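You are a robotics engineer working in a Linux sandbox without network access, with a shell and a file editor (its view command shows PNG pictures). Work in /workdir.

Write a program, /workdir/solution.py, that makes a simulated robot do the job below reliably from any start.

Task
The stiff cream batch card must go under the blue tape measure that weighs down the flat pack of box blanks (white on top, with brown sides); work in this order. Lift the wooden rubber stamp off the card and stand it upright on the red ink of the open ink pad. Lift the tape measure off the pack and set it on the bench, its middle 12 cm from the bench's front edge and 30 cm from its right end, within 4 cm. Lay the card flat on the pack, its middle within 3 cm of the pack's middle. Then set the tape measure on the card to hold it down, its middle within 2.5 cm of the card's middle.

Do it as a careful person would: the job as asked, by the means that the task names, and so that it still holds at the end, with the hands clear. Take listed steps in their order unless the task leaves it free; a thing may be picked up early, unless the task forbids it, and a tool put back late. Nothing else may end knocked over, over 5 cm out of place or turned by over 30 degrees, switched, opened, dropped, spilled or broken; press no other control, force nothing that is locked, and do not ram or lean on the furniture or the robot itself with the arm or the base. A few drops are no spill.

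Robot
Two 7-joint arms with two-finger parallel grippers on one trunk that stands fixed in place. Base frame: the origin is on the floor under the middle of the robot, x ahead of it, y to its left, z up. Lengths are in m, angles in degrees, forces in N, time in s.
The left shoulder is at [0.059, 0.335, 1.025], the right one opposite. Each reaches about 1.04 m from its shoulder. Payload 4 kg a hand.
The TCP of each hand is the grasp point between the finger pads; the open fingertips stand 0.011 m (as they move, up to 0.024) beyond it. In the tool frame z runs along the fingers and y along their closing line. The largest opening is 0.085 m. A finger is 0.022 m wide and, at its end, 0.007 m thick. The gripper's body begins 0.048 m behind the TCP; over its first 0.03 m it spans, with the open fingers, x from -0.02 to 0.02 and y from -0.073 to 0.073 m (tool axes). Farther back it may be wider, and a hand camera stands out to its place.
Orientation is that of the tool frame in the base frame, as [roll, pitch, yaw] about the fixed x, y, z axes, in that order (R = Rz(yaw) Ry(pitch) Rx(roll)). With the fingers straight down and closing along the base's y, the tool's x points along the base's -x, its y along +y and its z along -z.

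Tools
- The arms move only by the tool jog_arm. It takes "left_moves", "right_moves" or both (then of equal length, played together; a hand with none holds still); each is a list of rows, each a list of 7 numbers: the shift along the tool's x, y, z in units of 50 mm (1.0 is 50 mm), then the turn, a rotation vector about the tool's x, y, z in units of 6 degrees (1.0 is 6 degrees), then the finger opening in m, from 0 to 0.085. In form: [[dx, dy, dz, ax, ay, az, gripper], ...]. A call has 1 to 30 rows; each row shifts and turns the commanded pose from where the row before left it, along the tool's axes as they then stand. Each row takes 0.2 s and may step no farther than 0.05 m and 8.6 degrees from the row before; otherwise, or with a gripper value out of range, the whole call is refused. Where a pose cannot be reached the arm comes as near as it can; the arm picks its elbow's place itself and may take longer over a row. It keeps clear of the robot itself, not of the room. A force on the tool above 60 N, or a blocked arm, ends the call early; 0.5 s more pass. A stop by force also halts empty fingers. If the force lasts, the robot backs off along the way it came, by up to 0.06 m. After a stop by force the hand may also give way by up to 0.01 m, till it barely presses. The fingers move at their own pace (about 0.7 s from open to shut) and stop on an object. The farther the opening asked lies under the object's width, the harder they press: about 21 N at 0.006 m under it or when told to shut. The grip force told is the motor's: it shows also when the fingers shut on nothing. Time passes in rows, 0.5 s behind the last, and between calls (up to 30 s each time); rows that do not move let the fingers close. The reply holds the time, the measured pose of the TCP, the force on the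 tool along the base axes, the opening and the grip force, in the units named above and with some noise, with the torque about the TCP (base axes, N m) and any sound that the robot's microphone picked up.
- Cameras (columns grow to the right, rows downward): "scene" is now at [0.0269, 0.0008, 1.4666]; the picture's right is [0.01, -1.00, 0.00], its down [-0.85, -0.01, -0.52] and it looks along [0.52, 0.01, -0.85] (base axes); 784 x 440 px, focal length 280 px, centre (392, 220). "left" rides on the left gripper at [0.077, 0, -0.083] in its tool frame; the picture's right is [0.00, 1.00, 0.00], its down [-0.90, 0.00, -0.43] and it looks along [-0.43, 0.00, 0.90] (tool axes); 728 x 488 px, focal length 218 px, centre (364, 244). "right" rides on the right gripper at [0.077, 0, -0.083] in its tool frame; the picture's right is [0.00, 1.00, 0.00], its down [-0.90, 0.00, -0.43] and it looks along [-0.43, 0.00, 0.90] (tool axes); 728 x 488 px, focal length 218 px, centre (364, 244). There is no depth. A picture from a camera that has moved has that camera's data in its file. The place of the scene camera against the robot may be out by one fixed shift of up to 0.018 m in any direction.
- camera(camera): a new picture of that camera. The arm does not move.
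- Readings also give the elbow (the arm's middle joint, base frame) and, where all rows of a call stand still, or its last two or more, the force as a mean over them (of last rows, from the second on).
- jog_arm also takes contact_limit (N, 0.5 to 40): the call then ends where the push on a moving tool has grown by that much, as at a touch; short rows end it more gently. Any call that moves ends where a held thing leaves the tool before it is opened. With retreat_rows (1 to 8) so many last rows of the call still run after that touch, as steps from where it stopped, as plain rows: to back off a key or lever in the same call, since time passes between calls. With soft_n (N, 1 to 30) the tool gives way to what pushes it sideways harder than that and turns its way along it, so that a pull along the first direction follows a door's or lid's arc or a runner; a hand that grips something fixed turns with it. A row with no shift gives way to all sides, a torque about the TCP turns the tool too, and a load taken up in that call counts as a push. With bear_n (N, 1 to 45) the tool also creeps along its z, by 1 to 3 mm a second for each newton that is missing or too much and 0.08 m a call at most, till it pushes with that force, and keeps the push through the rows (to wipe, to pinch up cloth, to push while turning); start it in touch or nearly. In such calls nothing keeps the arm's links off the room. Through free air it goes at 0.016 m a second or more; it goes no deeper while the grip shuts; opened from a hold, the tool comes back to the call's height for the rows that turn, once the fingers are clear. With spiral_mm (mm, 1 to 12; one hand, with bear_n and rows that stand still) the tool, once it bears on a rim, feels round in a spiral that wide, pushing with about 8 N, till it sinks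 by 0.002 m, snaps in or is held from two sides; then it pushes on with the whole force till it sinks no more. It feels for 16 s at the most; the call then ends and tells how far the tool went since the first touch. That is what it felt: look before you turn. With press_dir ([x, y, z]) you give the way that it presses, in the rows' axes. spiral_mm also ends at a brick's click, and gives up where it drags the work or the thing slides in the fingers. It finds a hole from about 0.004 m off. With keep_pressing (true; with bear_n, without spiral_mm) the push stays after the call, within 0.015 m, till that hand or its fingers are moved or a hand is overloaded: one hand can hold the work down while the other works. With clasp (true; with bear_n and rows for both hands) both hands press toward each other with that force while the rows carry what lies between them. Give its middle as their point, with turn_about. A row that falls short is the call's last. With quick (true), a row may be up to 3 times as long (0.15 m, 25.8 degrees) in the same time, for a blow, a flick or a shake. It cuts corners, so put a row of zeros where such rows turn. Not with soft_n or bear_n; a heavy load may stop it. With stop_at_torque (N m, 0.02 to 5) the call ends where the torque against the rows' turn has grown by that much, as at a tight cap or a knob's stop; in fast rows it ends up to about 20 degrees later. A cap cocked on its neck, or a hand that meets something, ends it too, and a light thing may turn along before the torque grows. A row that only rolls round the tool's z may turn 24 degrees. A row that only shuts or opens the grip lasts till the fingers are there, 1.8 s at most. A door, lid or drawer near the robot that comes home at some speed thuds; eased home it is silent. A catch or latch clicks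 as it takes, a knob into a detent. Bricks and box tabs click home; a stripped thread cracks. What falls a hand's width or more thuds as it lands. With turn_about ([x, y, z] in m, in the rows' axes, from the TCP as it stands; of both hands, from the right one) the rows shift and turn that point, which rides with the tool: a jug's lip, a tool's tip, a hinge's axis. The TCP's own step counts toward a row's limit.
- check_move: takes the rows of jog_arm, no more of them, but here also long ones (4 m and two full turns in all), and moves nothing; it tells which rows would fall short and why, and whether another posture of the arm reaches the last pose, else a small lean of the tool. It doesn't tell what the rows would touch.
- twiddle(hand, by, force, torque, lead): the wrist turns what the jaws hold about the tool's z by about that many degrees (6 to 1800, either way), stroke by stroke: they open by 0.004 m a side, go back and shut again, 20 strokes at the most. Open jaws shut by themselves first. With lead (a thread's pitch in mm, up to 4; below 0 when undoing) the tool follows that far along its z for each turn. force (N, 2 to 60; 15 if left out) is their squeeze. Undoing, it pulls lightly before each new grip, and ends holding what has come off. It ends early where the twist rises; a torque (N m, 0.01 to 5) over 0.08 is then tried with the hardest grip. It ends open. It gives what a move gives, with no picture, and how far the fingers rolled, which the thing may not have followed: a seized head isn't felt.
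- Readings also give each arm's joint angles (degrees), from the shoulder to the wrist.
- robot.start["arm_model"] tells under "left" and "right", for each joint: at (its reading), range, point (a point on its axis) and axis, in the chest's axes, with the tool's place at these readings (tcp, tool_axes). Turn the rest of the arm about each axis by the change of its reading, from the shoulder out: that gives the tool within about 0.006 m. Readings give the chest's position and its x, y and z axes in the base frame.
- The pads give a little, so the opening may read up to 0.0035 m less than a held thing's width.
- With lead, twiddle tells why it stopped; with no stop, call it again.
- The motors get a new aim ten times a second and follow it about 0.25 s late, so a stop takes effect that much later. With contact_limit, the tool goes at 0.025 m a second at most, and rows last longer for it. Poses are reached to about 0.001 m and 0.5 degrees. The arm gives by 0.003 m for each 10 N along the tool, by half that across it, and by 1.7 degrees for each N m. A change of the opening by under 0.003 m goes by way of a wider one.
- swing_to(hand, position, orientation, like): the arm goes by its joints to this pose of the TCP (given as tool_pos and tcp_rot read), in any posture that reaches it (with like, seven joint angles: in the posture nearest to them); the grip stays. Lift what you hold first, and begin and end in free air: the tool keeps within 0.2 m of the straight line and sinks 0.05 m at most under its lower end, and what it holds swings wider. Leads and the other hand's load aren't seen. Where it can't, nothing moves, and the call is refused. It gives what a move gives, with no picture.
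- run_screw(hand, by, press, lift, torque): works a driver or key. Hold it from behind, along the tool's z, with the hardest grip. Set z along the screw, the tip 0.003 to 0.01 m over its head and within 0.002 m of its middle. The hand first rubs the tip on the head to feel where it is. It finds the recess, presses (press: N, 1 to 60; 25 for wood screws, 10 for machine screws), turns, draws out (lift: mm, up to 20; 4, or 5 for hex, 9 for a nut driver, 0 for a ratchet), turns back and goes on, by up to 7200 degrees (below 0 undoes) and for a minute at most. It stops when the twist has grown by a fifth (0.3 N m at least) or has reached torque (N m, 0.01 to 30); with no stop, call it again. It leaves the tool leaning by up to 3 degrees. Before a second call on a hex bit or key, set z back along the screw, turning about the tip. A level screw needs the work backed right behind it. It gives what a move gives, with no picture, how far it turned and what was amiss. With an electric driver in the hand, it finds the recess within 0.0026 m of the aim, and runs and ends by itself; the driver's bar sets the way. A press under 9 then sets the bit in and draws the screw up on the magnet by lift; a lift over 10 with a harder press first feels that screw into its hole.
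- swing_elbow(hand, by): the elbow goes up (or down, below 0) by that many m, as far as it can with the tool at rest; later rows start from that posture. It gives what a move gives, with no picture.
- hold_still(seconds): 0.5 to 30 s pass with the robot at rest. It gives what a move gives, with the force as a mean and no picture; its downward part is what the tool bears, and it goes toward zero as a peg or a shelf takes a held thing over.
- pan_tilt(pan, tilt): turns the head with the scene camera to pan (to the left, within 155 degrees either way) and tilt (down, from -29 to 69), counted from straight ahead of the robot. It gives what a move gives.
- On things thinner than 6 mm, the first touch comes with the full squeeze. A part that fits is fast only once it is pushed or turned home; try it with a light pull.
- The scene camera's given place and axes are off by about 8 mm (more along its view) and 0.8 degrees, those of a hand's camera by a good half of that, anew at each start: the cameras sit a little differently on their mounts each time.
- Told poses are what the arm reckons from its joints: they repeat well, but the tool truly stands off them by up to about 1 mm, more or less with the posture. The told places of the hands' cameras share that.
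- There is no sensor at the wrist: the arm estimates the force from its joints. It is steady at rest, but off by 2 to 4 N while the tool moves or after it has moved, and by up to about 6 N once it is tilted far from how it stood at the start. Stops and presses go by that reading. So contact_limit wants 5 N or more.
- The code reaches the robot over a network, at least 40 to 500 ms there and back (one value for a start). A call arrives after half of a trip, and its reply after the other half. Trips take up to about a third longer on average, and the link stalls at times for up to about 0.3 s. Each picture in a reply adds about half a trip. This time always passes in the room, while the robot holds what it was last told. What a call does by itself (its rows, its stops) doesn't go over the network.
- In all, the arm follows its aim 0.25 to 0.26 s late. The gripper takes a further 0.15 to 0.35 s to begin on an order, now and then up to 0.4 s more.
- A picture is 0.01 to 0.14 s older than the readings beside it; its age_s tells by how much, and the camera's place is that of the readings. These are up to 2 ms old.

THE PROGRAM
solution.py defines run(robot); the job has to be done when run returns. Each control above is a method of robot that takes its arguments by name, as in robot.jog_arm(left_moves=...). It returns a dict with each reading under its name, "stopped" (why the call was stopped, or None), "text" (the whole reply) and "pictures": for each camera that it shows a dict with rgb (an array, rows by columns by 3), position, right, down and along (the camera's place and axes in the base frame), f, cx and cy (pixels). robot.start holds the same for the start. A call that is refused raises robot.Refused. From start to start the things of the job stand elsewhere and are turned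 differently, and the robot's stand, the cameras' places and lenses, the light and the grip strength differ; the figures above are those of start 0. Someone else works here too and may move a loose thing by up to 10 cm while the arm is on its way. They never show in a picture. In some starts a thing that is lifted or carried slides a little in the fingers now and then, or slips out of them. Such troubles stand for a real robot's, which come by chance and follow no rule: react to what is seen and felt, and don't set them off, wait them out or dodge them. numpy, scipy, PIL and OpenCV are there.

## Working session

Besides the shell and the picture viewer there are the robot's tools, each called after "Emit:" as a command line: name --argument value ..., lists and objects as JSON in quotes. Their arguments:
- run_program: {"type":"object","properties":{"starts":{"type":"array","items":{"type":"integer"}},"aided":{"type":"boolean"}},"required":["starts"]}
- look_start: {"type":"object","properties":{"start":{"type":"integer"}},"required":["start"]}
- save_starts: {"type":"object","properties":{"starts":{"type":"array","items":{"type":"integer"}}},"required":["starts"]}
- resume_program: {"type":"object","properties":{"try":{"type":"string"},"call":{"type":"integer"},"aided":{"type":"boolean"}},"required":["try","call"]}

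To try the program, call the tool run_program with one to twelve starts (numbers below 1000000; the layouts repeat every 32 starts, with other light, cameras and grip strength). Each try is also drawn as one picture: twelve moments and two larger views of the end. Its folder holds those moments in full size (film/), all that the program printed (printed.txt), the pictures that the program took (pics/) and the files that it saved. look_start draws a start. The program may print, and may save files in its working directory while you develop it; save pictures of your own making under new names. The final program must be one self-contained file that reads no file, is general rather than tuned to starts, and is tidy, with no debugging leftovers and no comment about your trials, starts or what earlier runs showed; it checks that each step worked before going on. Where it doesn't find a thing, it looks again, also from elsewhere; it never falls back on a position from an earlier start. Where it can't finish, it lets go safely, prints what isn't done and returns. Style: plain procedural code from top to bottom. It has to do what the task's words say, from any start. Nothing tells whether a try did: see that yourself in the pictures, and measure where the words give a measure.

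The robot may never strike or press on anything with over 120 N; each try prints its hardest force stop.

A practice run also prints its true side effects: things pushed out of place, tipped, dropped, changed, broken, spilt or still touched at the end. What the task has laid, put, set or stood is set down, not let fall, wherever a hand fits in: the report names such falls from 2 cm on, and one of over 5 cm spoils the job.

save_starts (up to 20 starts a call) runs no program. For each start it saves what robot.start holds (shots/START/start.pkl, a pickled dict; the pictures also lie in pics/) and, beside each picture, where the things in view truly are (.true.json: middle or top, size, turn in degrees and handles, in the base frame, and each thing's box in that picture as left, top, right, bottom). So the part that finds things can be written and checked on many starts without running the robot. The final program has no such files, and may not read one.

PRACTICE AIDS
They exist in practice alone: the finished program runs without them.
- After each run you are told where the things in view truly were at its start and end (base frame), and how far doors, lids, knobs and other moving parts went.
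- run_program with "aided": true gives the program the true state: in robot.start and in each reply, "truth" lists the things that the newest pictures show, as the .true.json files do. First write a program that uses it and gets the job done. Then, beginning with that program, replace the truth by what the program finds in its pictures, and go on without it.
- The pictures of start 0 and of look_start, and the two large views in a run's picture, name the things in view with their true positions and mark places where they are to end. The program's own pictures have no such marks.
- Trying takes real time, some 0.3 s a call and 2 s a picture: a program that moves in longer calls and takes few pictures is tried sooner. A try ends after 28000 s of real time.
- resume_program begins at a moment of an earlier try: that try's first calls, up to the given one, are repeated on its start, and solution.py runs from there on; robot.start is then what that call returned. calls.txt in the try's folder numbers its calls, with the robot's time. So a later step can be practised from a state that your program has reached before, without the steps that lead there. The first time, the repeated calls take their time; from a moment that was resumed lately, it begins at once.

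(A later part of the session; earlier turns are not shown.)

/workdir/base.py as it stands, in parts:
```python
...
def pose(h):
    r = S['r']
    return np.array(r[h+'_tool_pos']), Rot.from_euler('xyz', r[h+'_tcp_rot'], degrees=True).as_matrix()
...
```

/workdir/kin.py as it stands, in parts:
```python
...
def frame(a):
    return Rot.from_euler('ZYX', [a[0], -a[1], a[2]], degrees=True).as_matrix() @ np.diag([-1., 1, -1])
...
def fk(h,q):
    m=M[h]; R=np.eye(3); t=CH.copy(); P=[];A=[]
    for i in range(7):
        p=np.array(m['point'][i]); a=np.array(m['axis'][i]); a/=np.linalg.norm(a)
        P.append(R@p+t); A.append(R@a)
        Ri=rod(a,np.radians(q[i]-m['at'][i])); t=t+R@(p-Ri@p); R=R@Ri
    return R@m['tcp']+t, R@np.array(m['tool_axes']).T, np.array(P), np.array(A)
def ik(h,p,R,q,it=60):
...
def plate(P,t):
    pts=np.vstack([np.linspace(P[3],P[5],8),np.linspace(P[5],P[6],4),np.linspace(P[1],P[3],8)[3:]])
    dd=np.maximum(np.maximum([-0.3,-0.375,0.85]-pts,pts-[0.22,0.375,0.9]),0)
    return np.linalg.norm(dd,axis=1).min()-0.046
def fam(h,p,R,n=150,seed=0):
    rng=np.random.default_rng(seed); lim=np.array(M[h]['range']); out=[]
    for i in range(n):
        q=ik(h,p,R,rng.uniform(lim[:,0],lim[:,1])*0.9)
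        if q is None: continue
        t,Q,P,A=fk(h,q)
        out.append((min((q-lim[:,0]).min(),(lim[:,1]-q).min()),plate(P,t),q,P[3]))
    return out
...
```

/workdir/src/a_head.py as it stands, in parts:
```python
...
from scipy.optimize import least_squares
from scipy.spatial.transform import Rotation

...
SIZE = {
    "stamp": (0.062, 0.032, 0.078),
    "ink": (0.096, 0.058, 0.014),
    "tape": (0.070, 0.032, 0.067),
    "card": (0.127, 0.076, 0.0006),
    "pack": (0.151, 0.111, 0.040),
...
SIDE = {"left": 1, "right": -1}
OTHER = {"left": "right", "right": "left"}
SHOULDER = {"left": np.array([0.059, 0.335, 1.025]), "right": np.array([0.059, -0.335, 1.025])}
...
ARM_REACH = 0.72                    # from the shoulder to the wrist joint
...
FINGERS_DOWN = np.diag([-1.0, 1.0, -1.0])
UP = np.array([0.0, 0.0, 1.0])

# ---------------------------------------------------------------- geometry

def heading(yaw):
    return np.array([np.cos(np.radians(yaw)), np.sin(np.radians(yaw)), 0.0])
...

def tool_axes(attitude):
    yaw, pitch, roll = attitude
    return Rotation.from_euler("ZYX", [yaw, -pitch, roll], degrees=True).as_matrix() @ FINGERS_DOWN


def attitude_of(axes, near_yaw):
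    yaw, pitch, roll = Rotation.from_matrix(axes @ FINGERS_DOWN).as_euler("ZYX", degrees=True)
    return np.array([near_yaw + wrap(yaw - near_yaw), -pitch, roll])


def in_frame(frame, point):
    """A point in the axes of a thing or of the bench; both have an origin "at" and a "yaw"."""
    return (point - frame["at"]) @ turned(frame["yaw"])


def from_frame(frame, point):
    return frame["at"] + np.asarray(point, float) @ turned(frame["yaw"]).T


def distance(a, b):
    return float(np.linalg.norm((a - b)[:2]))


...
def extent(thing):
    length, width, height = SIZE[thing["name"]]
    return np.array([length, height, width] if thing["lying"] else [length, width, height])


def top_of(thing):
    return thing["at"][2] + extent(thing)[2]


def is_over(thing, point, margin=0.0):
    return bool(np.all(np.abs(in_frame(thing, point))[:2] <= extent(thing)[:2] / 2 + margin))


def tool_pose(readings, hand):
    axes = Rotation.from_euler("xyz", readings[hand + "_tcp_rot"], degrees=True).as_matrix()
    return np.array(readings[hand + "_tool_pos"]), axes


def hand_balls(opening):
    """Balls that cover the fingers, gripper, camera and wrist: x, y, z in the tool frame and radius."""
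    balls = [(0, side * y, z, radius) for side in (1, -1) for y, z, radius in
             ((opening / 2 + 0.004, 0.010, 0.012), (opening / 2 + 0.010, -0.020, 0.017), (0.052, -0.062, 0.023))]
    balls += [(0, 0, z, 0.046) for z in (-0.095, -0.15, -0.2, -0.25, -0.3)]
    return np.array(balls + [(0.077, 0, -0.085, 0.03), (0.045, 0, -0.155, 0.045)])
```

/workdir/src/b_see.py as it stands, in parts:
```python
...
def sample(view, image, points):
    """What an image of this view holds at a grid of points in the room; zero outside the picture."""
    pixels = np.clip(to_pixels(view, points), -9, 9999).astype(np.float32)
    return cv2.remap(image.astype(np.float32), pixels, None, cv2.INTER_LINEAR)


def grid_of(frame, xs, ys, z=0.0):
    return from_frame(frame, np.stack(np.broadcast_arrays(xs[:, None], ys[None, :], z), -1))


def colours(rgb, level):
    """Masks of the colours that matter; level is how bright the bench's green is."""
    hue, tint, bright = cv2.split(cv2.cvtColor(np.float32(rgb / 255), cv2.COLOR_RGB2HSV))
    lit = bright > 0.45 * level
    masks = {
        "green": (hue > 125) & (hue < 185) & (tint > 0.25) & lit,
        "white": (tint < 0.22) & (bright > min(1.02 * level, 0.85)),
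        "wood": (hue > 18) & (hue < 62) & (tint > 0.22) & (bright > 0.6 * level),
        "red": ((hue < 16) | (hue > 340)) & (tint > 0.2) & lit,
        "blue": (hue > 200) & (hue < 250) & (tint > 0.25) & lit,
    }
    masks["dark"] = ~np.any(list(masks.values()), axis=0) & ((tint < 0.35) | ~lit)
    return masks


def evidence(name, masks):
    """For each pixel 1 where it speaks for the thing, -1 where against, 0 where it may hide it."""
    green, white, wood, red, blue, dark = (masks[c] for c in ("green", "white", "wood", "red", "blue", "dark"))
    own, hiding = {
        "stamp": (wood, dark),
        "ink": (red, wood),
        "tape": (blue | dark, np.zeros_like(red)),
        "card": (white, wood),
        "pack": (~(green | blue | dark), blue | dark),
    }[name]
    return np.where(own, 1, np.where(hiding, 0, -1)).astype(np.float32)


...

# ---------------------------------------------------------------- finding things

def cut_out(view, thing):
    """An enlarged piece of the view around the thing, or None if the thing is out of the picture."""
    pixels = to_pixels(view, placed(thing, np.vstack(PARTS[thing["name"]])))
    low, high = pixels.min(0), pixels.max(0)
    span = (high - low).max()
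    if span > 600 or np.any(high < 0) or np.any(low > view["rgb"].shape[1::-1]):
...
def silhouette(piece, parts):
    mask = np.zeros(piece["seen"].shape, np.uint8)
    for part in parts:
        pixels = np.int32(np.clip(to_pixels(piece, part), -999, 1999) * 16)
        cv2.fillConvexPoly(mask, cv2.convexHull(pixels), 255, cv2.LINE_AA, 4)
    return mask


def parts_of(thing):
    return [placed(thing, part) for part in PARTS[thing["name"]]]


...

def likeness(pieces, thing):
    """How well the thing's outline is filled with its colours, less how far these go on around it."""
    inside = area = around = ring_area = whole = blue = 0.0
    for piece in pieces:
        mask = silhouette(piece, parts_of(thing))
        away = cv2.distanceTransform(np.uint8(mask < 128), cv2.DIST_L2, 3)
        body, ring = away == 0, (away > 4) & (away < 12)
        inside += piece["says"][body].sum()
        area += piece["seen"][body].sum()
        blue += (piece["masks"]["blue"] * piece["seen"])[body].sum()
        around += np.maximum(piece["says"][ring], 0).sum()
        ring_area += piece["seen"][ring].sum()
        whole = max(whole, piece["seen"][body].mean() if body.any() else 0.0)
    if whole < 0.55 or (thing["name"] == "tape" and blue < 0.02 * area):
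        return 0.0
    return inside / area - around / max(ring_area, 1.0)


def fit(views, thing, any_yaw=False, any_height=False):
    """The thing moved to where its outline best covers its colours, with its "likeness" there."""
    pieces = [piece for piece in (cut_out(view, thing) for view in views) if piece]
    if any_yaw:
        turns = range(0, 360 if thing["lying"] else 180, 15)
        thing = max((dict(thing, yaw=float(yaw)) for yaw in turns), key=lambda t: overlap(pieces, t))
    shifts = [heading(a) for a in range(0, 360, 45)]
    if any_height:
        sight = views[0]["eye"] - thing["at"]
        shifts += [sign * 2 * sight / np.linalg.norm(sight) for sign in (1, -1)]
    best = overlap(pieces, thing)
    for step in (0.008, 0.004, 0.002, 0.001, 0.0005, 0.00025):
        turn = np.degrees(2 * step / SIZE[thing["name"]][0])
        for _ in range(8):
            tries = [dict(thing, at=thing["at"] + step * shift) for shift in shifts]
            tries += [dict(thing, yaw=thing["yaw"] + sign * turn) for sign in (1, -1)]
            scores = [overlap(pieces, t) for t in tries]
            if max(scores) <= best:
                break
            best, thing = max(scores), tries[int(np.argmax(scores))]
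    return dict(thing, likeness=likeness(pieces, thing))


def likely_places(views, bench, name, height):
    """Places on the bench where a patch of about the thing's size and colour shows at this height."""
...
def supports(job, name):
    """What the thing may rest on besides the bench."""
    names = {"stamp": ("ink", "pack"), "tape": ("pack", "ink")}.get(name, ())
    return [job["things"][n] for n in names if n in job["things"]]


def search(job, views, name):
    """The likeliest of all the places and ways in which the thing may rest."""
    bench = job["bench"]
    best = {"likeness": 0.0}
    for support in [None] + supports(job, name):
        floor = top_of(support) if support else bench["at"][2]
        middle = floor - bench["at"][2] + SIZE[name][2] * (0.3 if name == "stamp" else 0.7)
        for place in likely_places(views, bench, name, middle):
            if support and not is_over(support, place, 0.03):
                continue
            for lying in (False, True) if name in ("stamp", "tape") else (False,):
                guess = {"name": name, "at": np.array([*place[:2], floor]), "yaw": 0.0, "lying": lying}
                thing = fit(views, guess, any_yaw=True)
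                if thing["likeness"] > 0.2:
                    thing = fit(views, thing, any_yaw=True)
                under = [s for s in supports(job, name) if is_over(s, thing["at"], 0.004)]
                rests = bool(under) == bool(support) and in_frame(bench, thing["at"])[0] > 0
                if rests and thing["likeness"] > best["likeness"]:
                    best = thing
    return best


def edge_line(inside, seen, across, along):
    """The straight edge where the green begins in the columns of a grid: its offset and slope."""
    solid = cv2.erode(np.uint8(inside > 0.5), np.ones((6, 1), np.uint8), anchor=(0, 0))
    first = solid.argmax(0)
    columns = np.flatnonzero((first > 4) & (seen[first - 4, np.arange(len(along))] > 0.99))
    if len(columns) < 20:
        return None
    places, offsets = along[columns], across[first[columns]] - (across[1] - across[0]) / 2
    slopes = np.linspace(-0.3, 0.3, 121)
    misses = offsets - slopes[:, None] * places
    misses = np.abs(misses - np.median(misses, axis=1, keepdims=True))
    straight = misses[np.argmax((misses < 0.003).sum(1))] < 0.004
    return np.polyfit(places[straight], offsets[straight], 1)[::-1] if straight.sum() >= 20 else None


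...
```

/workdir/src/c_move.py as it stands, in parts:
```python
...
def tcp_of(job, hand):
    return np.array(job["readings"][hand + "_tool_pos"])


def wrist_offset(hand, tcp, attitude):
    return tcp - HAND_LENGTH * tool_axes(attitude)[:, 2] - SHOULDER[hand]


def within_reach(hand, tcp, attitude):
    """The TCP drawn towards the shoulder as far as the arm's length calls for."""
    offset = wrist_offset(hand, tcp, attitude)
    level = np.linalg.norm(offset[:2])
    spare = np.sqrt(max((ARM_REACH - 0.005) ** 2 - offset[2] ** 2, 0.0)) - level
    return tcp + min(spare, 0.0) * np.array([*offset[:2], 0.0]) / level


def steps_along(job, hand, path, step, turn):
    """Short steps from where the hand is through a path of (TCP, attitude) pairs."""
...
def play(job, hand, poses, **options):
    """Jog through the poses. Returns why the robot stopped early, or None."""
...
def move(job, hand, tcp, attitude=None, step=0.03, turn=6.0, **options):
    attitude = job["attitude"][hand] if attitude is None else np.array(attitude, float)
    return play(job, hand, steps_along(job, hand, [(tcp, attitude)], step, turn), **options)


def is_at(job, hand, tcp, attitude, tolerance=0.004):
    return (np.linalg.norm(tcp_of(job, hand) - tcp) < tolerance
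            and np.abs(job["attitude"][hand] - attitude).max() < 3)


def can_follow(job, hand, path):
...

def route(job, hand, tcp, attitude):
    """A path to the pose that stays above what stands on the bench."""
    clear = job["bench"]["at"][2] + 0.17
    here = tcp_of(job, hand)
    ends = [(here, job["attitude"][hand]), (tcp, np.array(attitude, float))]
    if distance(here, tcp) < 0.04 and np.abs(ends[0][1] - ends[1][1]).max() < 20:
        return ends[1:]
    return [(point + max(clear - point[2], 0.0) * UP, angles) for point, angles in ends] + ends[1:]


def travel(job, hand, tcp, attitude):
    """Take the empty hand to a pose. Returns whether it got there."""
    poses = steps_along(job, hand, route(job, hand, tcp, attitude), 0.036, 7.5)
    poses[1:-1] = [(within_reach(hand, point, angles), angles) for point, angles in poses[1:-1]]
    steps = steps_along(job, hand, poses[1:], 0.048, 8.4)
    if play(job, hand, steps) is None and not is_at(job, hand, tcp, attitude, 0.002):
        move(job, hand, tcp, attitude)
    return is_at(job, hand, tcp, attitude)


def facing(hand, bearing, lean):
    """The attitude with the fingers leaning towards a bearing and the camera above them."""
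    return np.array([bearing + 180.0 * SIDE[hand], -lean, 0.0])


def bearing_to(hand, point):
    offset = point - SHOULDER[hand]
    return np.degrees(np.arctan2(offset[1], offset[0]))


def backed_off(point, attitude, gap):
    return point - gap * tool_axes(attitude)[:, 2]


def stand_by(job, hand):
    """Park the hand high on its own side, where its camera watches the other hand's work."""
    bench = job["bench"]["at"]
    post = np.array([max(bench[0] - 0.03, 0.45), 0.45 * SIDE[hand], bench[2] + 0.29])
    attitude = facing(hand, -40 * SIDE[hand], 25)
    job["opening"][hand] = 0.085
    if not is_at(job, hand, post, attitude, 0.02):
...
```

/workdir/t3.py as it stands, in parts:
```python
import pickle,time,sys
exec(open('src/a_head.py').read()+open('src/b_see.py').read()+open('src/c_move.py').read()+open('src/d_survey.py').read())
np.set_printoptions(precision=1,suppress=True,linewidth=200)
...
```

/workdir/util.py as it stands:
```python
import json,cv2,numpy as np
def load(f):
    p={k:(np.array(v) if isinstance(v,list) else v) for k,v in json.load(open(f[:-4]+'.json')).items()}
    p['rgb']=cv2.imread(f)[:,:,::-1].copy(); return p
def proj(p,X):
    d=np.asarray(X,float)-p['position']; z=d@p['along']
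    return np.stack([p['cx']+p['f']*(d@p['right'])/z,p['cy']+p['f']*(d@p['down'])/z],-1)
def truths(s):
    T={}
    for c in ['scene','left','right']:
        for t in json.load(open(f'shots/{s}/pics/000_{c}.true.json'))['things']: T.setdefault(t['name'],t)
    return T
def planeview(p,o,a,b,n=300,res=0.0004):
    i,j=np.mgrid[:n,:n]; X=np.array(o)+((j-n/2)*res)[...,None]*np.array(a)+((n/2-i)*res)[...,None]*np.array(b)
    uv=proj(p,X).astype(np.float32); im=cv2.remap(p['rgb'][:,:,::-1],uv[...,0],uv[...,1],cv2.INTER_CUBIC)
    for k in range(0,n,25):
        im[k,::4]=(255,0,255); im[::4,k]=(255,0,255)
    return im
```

View /workdir/view/m.png

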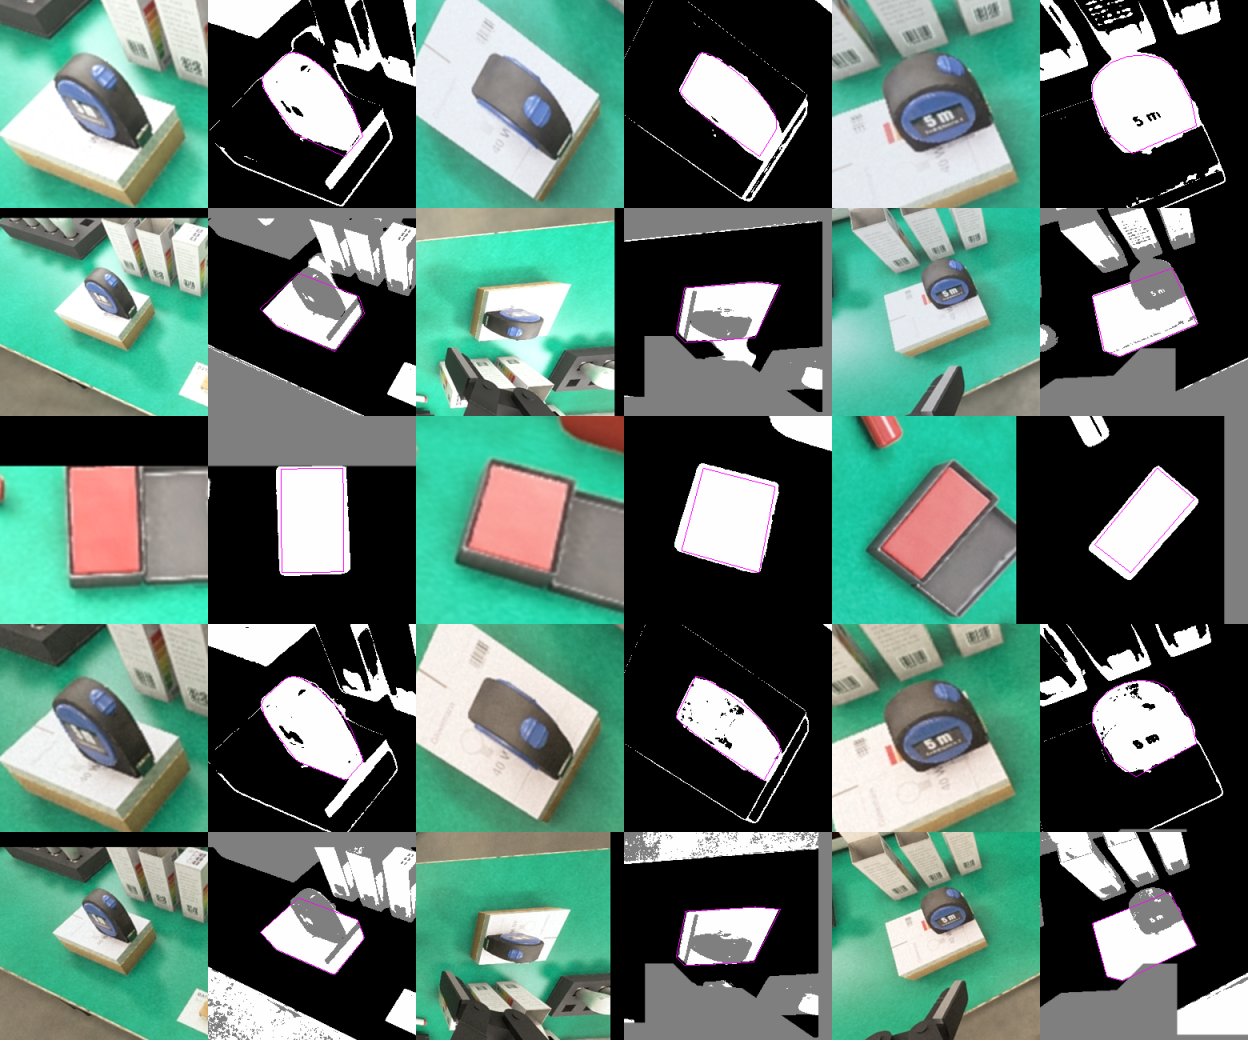

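```bash
cd /workdir; python - <<'EOF'
from util import *
p=load('runs/007_start1/pics/088_left.png'); T=truths(1); c=np.array(T['pack of box blanks']['centre'])
print(c,p['position'])
a=planeview(p,[c[0],c[1]-0.02,0.82],[0,-1,0],[1,0,0],n=488,res=0.0005)
cv2.imwrite('view/m.png',np.hstack([p['rgb'][:,:,::-1],a]))
EOF
```

```text
[0.6  0.25 0.8 ] [0.5497 0.3219 1.135 ]
```

View /workdir/view/m.png

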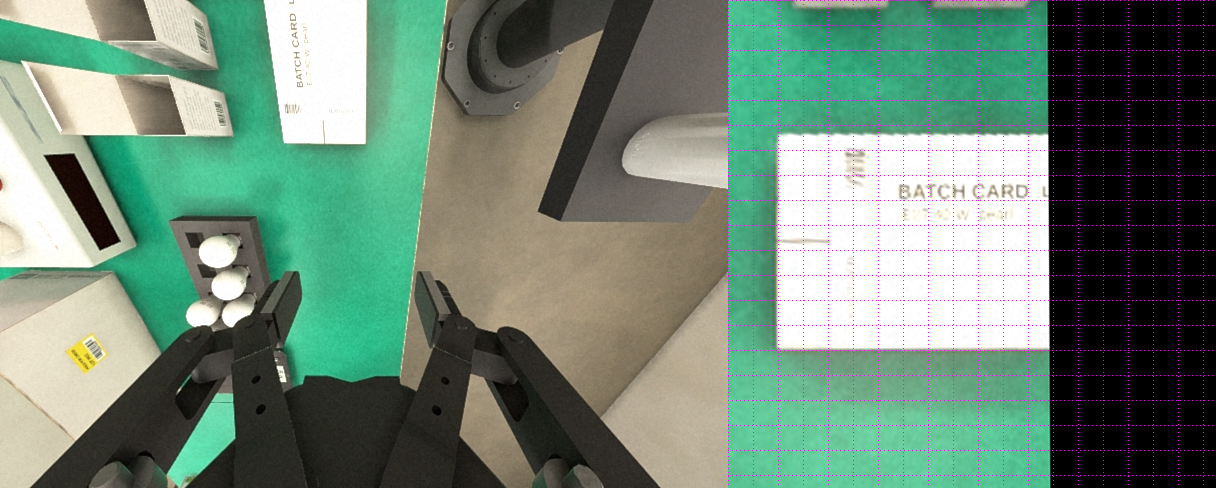

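```bash
cd /workdir; python - <<'EOF'
s=open('src/a_head.py').read()
s=s.replace("from scipy.spatial.transform import Rotation","from scipy.spatial import cKDTree\nfrom scipy.spatial.transform import Rotation")
s=s.replace('''def tool_axes(attitude):
    yaw, pitch, roll = attitude
    return Rotation.from_euler("ZYX", [yaw, -pitch, roll], degrees=True).as_matrix() @ FINGERS_DOWN
''','''def tool_axes(attitude):
    return Rotation.from_euler("ZYX", np.multiply(attitude, [1, -1, 1]), degrees=True).as_matrix() @ FINGERS_DOWN
''')
s=s.replace('''def tool_pose(readings''','''def gap_to(thing, points):
    half = extent(thing) / 2
    return np.linalg.norm(np.maximum(np.abs(in_frame(thing, points) - half * UP) - half, 0.0), axis=-1)


def tool_pose(readings''')
s=s.replace('''def hand_balls(opening):''','''def tip_length(opening):
    """How far the fingertips stand beyond the TCP."""
    return np.interp(opening, [0.0, 0.05, 0.07, 0.085], [0.0237, 0.0205, 0.016, 0.011])


def hand_balls(opening):''')
s=s.replace('''

# ---------------------------------------------------------------- geometry''','''

class GiveUp(Exception):
    """The job cannot be finished."""


# ---------------------------------------------------------------- geometry''')
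open('src/a_head.py','w').write(s)

s=open('src/b_see.py').read()
a=s.index('    lit = bright'); b=s.index('def evidence')
s=s[:a]+'''    lit, chroma = bright > 0.45 * level, tint * bright / level
    masks = {
        "green": (hue > 125) & (hue < 185) & (tint > 0.22) & lit,
        "white": (tint < 0.22) & (bright > min(1.02 * level, 0.85)),
        "wood": (hue > 18) & (hue < 62) & (tint > 0.22) & (chroma > 0.23),
        "red": ((hue < 16) | (hue > 340)) & (tint > 0.22) & (chroma > 0.28),
        "blue": (hue > 200) & (hue < 250) & (tint > 0.25) & lit,
    }
    masks["dark"] = ~np.any(list(masks.values()), axis=0) & ((tint < 0.4) | ~lit)
    return masks


'''+s[b:]
a=s.index('def likeness'); b=s.index('def fit')
s=s[:a]+'''def likeness(pieces, thing):
    """How well the thing's outline is filled with its colours, less how far these go on around it."""
    colour, share, on_body = {"stamp": ("wood", 0.3, True), "ink": ("red", 0.3, True), "tape": ("blue", 0.02, True),
                              "card": ("green", 0.3, False), "pack": ("white", 0.3, True)}[thing["name"]]
    inside, around, telltale, in_view = [], [], [], 0.0
    for piece in pieces:
        away = cv2.distanceTransform(np.uint8(silhouette(piece, parts_of(thing)) < 128), cv2.DIST_L2, 3)
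        body, ring, seen = away == 0, (away > 4) & (away < 12), piece["seen"] > 0.5
        inside += list(piece["says"][body & seen & (piece["says"] != 0)])
        around += list(piece["says"][ring & seen] > 0)
        telltale += list(piece["masks"][colour][(body if on_body else ring) & seen])
        in_view = max(in_view, np.count_nonzero(piece["says"][body]) / max(body.sum(), 1))
    if in_view < 0.35 or not around or np.mean(telltale) < share:
        return 0.0
    return float(np.mean(inside) - np.mean(around))


'''+s[b:]
a=s.index('def search'); b=s.index('def edge_line')
s=s[:a]+'''def support_under(job, name, point):
    return next((thing for thing in supports(job, name) if is_over(thing, point, 0.004)), None)


def floor_under(job, name, point):
    support = support_under(job, name, point)
    return top_of(support) if support else job["bench"]["at"][2]


def guesses(job, views, name):
    """All the places and ways in which the thing may rest, the last known one first."""
    bench = job["bench"]
    if name in job["things"]:
        known = job["things"][name]
        yield dict(known, at=np.array([*known["at"][:2], floor_under(job, name, known["at"])])), False
    for support in [None] + supports(job, name):
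        floor = top_of(support) if support else bench["at"][2]
        middle = floor - bench["at"][2] + SIZE[name][2] * (0.3 if name == "stamp" else 0.7)
        for place in likely_places(views, bench, name, middle):
            if support is None or is_over(support, place, 0.03):
                for lying in (False, True) if name in ("stamp", "tape") else (False,):
                    yield {"name": name, "at": np.array([*place[:2], floor]), "yaw": 0.0, "lying": lying}, True


def search(job, views, name):
    """The best of the guesses; one far from where the thing was last seen counts for less."""
    best, best_score = None, LIKENESS_NEEDED
    for guess, any_yaw in guesses(job, views, name):
        thing = fit(views, guess, any_yaw)
        if thing["likeness"] > 0.2 and (any_yaw or distance(thing["at"], guess["at"]) > 0.005):
            thing = fit(views, thing, any_yaw)
        rests = abs(thing["at"][2] - floor_under(job, name, thing["at"])) < 0.002
        if not rests or in_frame(job["bench"], thing["at"])[0] < 0:
            continue
        if not any_yaw and thing["likeness"] > LIKENESS_SURE:
            return thing
        away = distance(thing["at"], job["things"].get(name, thing)["at"])
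        score = thing["likeness"] - np.clip(away - 0.12, 0.0, 0.15)
        if score > best_score:
            best, best_score = thing, score
    return best


def print_on(view, frame, half_length, half_width):
    """The dark strokes on a level white surface as from straight above, a pixel to the millimetre."""
    points = grid_of(frame, *(np.arange(-half, half + 1) / 1000 for half in (half_length, half_width)))
    grey = sample(view, view["rgb"].min(2) * view["seen"], points)
    paper = cv2.morphologyEx(grey, cv2.MORPH_CLOSE, np.ones((7, 7), np.uint8))
    strokes = np.where(paper > 0.7 * np.percentile(paper, 95), 1 - grey / np.maximum(paper, 1), 0)
    return cv2.GaussianBlur(np.float32(np.clip(strokes - 0.05, 0.0, 0.4)), (0, 0), 1.0)


def card_on_pack(job, view):
    """The card found by its print, since its outline is lost against the pack's white; or None."""
    pack, pattern = job["things"]["pack"], job["print"]
    top = dict(pack, at=pack["at"] + SIZE["pack"][2] * UP)
    strokes = print_on(view, top, 150, 150)
    power = np.sum(pattern ** 2)
    best = {"likeness": 0.0}
    for turn in np.arange(0, 360, 1.5):
        image = cv2.warpAffine(strokes, cv2.getRotationMatrix2D((150, 150), -turn, 1), strokes.shape)
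        around = cv2.matchTemplate(image ** 2, np.ones_like(pattern), cv2.TM_CCORR)
        scores = cv2.matchTemplate(image, pattern, cv2.TM_CCORR) / np.sqrt(power * (around + 0.05 * power))
        if scores.max() > best["likeness"]:
            offset = np.unravel_index(scores.argmax(), scores.shape) - (np.array(scores.shape) - 1) / 2
            at = from_frame(dict(top, yaw=pack["yaw"] + turn), [*offset / 1000, 0.0])
            best = {"name": "card", "at": at, "yaw": pack["yaw"] + turn, "lying": False, "likeness": scores.max()}
    return best if best["likeness"] > PRINT_MATCH_NEEDED and is_over(pack, best["at"]) else None


def sight(job, views, name):
    """Note where the views show the thing, and return it; or None if they do not."""
    thing = None
    if name == "card" and job["print"] is not None:
        thing = next(filter(None, (card_on_pack(job, view) for view in views)), None)
    thing = thing or search(job, views, name)
    if thing:
        job["things"][name] = thing
    return thing


'''+s[b:]
s=s.replace('''def fit(views, thing, any_yaw=False, any_height=False):''','''def fit(views, thing, any_yaw=False):''')
s=s.replace('''    if any_height:
        sight = views[0]["eye"] - thing["at"]
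        shifts += [sign * 2 * sight / np.linalg.norm(sight) for sign in (1, -1)]
''','')
s=s.replace('''# ---------------------------------------------------------------- finding things
''','''# ---------------------------------------------------------------- finding things

LIKENESS_NEEDED = 0.5
LIKENESS_SURE = 0.72
PRINT_MATCH_NEEDED = 0.6

''')
open('src/b_see.py','w').write(s)

s=open('src/c_move.py').read()
a=s.index('def route')
s=s[:a]+'''def route(job, hand, tcp, attitude):
    """A path to the pose that stays above what stands on the bench."""
    clear = job["bench"]["at"][2] + 0.19
    ends = [(tcp_of(job, hand), job["attitude"][hand]), (tcp, np.array(attitude, float))]
    if distance(ends[0][0], tcp) < 0.04 and np.abs(ends[0][1] - ends[1][1]).max() < 20:
        return ends[1:]
    raised = [(within_reach(hand, point + max(clear - point[2], 0.0) * UP, angles), angles) for point, angles in ends]
    return raised + ends[1:]


def travel(job, hand, tcp, attitude):
    """Take the empty hand to a pose. Returns whether it got there."""
    poses = steps_along(job, hand, route(job, hand, tcp, attitude), 0.036, 7.5)
    poses[1:-1] = [(within_reach(hand, point, angles), angles) for point, angles in poses[1:-1]]
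    steps = steps_along(job, hand, poses[1:], 0.048, 8.4)
    if play(job, hand, steps) is None and not is_at(job, hand, tcp, attitude, 0.002):
        move(job, hand, tcp, attitude)
    return is_at(job, hand, tcp, attitude)


def swing(job, hand, tcp, attitude, posture):
    """Go by the joints, in the posture nearest to the one given. Returns whether the hand got there."""
    angles = Rotation.from_matrix(tool_axes(attitude)).as_euler("xyz", degrees=True)
    try:
        job["readings"] = job["robot"].swing_to(hand=hand, position=tcp.tolist(), orientation=angles.tolist(),
                                                like=list(posture))
    except job["robot"].Refused:
        return False
    job["attitude"][hand] = attitude_of(tool_pose(job["readings"], hand)[1], attitude[0])
    return is_at(job, hand, tcp, attitude, 0.01)


def facing(hand, bearing, lean):
    """The attitude with the fingers leaning towards a bearing and the camera above them."""
    return np.array([bearing + 180.0 * SIDE[hand], -lean, 0.0])


def bearing_to(hand, point):
    offset = point - SHOULDER[hand]
    return np.degrees(np.arctan2(offset[1], offset[0]))


def easy_attitude(hand, tcp, axes):
    """The attitude of these tool axes, with its yaw in the range that the wrist can roll through."""
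    return attitude_of(axes, bearing_to(hand, tcp) + 170 * SIDE[hand])


def backed_off(point, attitude, gap):
    return point - gap * tool_axes(attitude)[:, 2]


def is_contorted(job, hand):
    """Whether the hand lies on its side or the wrist has flipped over, which leaves it little room to turn."""
    joints = job["readings"][hand + "_joint angles"]
    return abs(job["attitude"][hand][2]) > 45 or joints[5] < 0 or abs(joints[4]) > 120


def stand_by(job, hand):
    """Park the hand high on its own side, where its camera watches the other hand's work."""
    post = np.array([0.47, 0.42 * SIDE[hand], job["bench"]["at"][2] + 0.3])
    attitude = facing(hand, -40 * SIDE[hand], 40)
    job["opening"][hand] = 0.085
    if abs(job["attitude"][hand][2]) < 45 and not is_at(job, hand, post, attitude, 0.02):
        travel(job, hand, post, attitude)
    if is_contorted(job, hand) or not is_at(job, hand, post, attitude, 0.02):
        if tcp_of(job, hand)[2] < post[2] - 0.13:
            move(job, hand, np.array([*tcp_of(job, hand)[:2], post[2] - 0.1]))
        swing(job, hand, post, attitude, PARKED_POSTURE[hand])


# ---------------------------------------------------------------- choosing how to move

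def crowding(job, poses, balls, handled=None):
    """A cost for how near the balls, which ride with the tool, come to the bench and to what stands on it."""
    tcps, attitudes = (np.array(column) for column in zip(*poses))
    centres = tcps[:, None] + balls[:, :3] @ tool_axes(attitudes).transpose(0, 2, 1)
    gaps = [gap_to(thing, centres) for name, thing in job["things"].items() if name not in (handled, "card")]
    gaps += [centres[..., 2] - job["bench"]["at"][2] + 0.008]
    gaps += [job["clutter"].query(centres, distance_upper_bound=0.07)[0]]
    return 60 * np.maximum(0.015 + balls[:, 3] - np.min(gaps, axis=1), 0.0).sum()


def strain(hand, poses):
    """A cost for how far the poses stretch the arm, roll the wrist and lean the hand."""
    wrists = np.array([wrist_offset(hand, tcp, attitude) for tcp, attitude in poses])
    yaws, pitches, _ = np.transpose([attitude for _, attitude in poses])
    reach = np.linalg.norm(wrists, axis=1).max()
    roll = np.abs(yaws - np.degrees(np.arctan2(wrists[:, 1], wrists[:, 0])) - 180 * SIDE[hand]).max()
    if reach > ARM_REACH:
        return np.inf
    return 12 * max(reach - 0.65, 0.0) + (roll / 150) ** 2 + np.abs(pitches).max() / 80


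def choose(job, options):
    """The cheapest option whose hand can follow its path, with the other hand parked; or None."""
    for option in sorted(options, key=lambda option: option["cost"])[:40]:
        hand, path = option["hand"], option["path"]
        if np.isfinite(option["cost"]):
            stand_by(job, OTHER[hand])
            if can_follow(job, hand, route(job, hand, *path[0]) + path[1:]):
                return option
    return None


'''
open('src/c_move.py','w').write(s)
EOF
python - <<'EOF'
import sys; sys.path.insert(0,'/workdir')
import os; os.chdir('/workdir')
from kin import *
for h,sd in (('left',1),('right',-1)):
    R=frame([-40*sd+180*sd,-40,0]); p=np.array([0.47,0.42*sd,1.08])
    o=[x for x in fam(h,p,R,120) if x[2][5]>0 and x[2][1]>-20]
    o.sort(key=lambda x:-x[3][2])
    for x in o[:6]: print(h,'m %.0f plate %.3f'%x[:2],np.round(x[2]),x[3])
print(np.array(M['left']['range']).T)
EOF
```

```text
left m 0 plate 0.258 [131.  -7. 175. 107. -43.  68. 101.] [0.105 0.354 1.443]
left m 38 plate 0.258 [-29.   6.  13. 107. -45.  67. 100.] [0.1   0.359 1.443]
left m 38 plate 0.258 [-26.   6.  16. 107. -46.  68. 101.] [0.102 0.357 1.443]
left m 38 plate 0.258 [-24.   6.  18. 107. -46.  68. 101.] [0.103 0.355 1.442]
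left m 38 plate 0.258 [-45.   7.  -5. 107. -43.  66.  98.] [0.092 0.369 1.442]
left m 0 plate 0.258 [ 140.   -7. -175.  107.  -44.   69.  102.] [0.11  0.348 1.442]
right m 0 plate 0.258 [131.  -7. 175. 107. -43.  68. 101.] [ 0.105 -0.354  1.443]
right m 38 plate 0.258 [-29.   6.  13. 107. -45.  67. 100.] [ 0.1   -0.359  1.442]
right m 38 plate 0.258 [-26.   6.  16. 107. -46.  68. 101.] [ 0.102 -0.357  1.442]
right m 38 plate 0.258 [-24.   6.  18. 107. -46.  68. 101.] [ 0.103 -0.355  1.442]
right m 38 plate 0.258 [-45.   7.  -5. 107. -43.  66.  98.] [ 0.092 -0.369  1.442]
right m 0 plate 0.258 [ 140.   -7. -175.  107.  -44.   69.  102.] [ 0.11  -0.348  1.442]
[[-175. -126. -175.    2. -175. -117. -175.]
 [ 175.  126.  175.  145.  175.  117.  175.]]
```

```bash
cd /workdir; cat > t7.py <<'EOF'
from kin import *
q0=np.array([-29,6,13,107,-45,67,100.])
for edge,y in [(0.45,0.02),(0.45,-0.08),(0.45,-0.18),(0.55,0.02),(0.55,-0.08),(0.45,0.12)]:
  for az in (68,):
    R=frame([az-90,0,90]); z=R[:,2]
    tip=np.array([edge-0.0152,y-0.0635+0.021,0.782]); tcp=tip-0.0237*z
    for name,p in (('pinch',tcp),('pre',tcp-0.05*z),('up',tcp-0.05*z+[0,0,0.1]),('up17',tcp-0.05*z+[0,0,0.17]),('lift',tcp+[0,0,0.095])):
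        q=ik('right',p,R,[-20,70,0,125,-95,90,-60],200)
        if q is None: print(edge,y,name,'none'); continue
        t,Q,P,A=fk('right',q)
        s=''
        if name.startswith('up'):
            pts=np.array([fk('right',q0+(q-q0)*k)[0] for k in np.linspace(0,1,11)]); s=f'maxx-edge {pts[:,0].max()-edge:.2f} minz {pts[:,2].min():.2f}'
        print(edge,y,az,name,np.round(q),'plate %.3f'%plate(P,t),s)
EOF
python t7.py
```

```text
0.45 0.02 68 pinch [ -10.   88.   -9.  126. -105.   89.  -55.] plate 0.066 
0.45 0.02 68 pre [-16.  89.  -4. 128. -97.  91. -54.] plate 0.052 
0.45 0.02 68 up [-16.  73.  -4. 139. -99.  91. -58.] plate 0.025 maxx-edge 0.02 minz 0.88
0.45 0.02 68 up17 [ -16.   59.   -5.  144. -100.   90.  -66.] plate 0.042 maxx-edge 0.02 minz 0.95
0.45 0.02 68 lift [  -9.   73.  -10.  136. -108.   89.  -59.] plate 0.044 
0.45 -0.08 68 pinch [-21.  85.   1. 123. -90.  91. -61.] plate 0.079 
0.45 -0.08 68 pre [-27.  85.   6. 123. -82.  93. -62.] plate 0.079 
0.45 -0.08 68 up [-28.  69.   6. 133. -81.  92. -67.] plate 0.059 maxx-edge 0.02 minz 0.88
0.45 -0.08 68 up17 [-28.  56.   6. 138. -80.  92. -75.] plate 0.071 maxx-edge 0.02 minz 0.95
0.45 -0.08 68 lift [-22.  71.   1. 133. -90.  91. -66.] plate 0.060 
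0.45 -0.18 68 pinch [-31.  83.   9. 116. -77.  95. -70.] plate 0.111 
0.45 -0.18 68 pre [-36.  82.  13. 113. -71.  98. -72.] plate 0.112 
0.45 -0.18 68 up [-37.  67.  13. 123. -68.  98. -77.] plate 0.096 maxx-edge 0.02 minz 0.88
0.45 -0.18 68 up17 [-38.  55.  12. 126. -66.  99. -85.] plate 0.105 maxx-edge 0.02 minz 0.95
0.45 -0.18 68 lift [-32.  68.   9. 125. -75.  95. -76.] plate 0.096 
0.55 0.02 68 pinch [  -8.   82.   -9.  111. -107.   85.  -75.] plate 0.105 
0.55 0.02 68 pre [ -13.   82.   -5.  113. -101.   88.  -74.] plate 0.104 
0.55 0.02 68 up [ -13.   67.   -6.  123. -102.   87.  -79.] plate 0.125 maxx-edge -0.04 minz 0.88
0.55 0.02 68 up17 [ -13.   55.   -6.  127. -103.   85.  -87.] plate 0.133 maxx-edge -0.04 minz 0.95
0.55 0.02 68 lift [  -8.   68.   -9.  120. -109.   84.  -80.] plate 0.144 
0.55 -0.08 68 pinch [-18.  81.  -2. 109. -95.  89. -80.] plate 0.108 
0.55 -0.08 68 pre [-23.  81.   2. 109. -89.  91. -80.] plate 0.110 
0.55 -0.08 68 up [-23.  66.   1. 118. -88.  91. -86.] plate 0.152 maxx-edge -0.04 minz 0.88
0.55 -0.08 68 up17 [-23.  55.   1. 122. -88.  91. -93.] plate 0.159 maxx-edge -0.04 minz 0.95
0.55 -0.08 68 lift [-18.  67.  -2. 117. -95.  88. -86.] plate 0.150 
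0.45 0.12 68 pinch [   1.   90.  -21.  123. -121.   86.  -52.] plate 0.066 
0.45 0.12 68 pre [  -4.   91.  -16.  127. -113.   89.  -49.] plate 0.052 
0.45 0.12 68 up [  -2.   75.  -17.  139. -119.   91.  -53.] plate 0.025 maxx-edge 0.04 minz 0.88
0.45 0.12 68 up17 [  -1.   61.  -18.  144. -123.   89.  -62.] plate 0.042 maxx-edge 0.03 minz 0.95
0.45 0.12 68 lift [   3.   75.  -22.  133. -127.   88.  -57.] plate 0.044 
```

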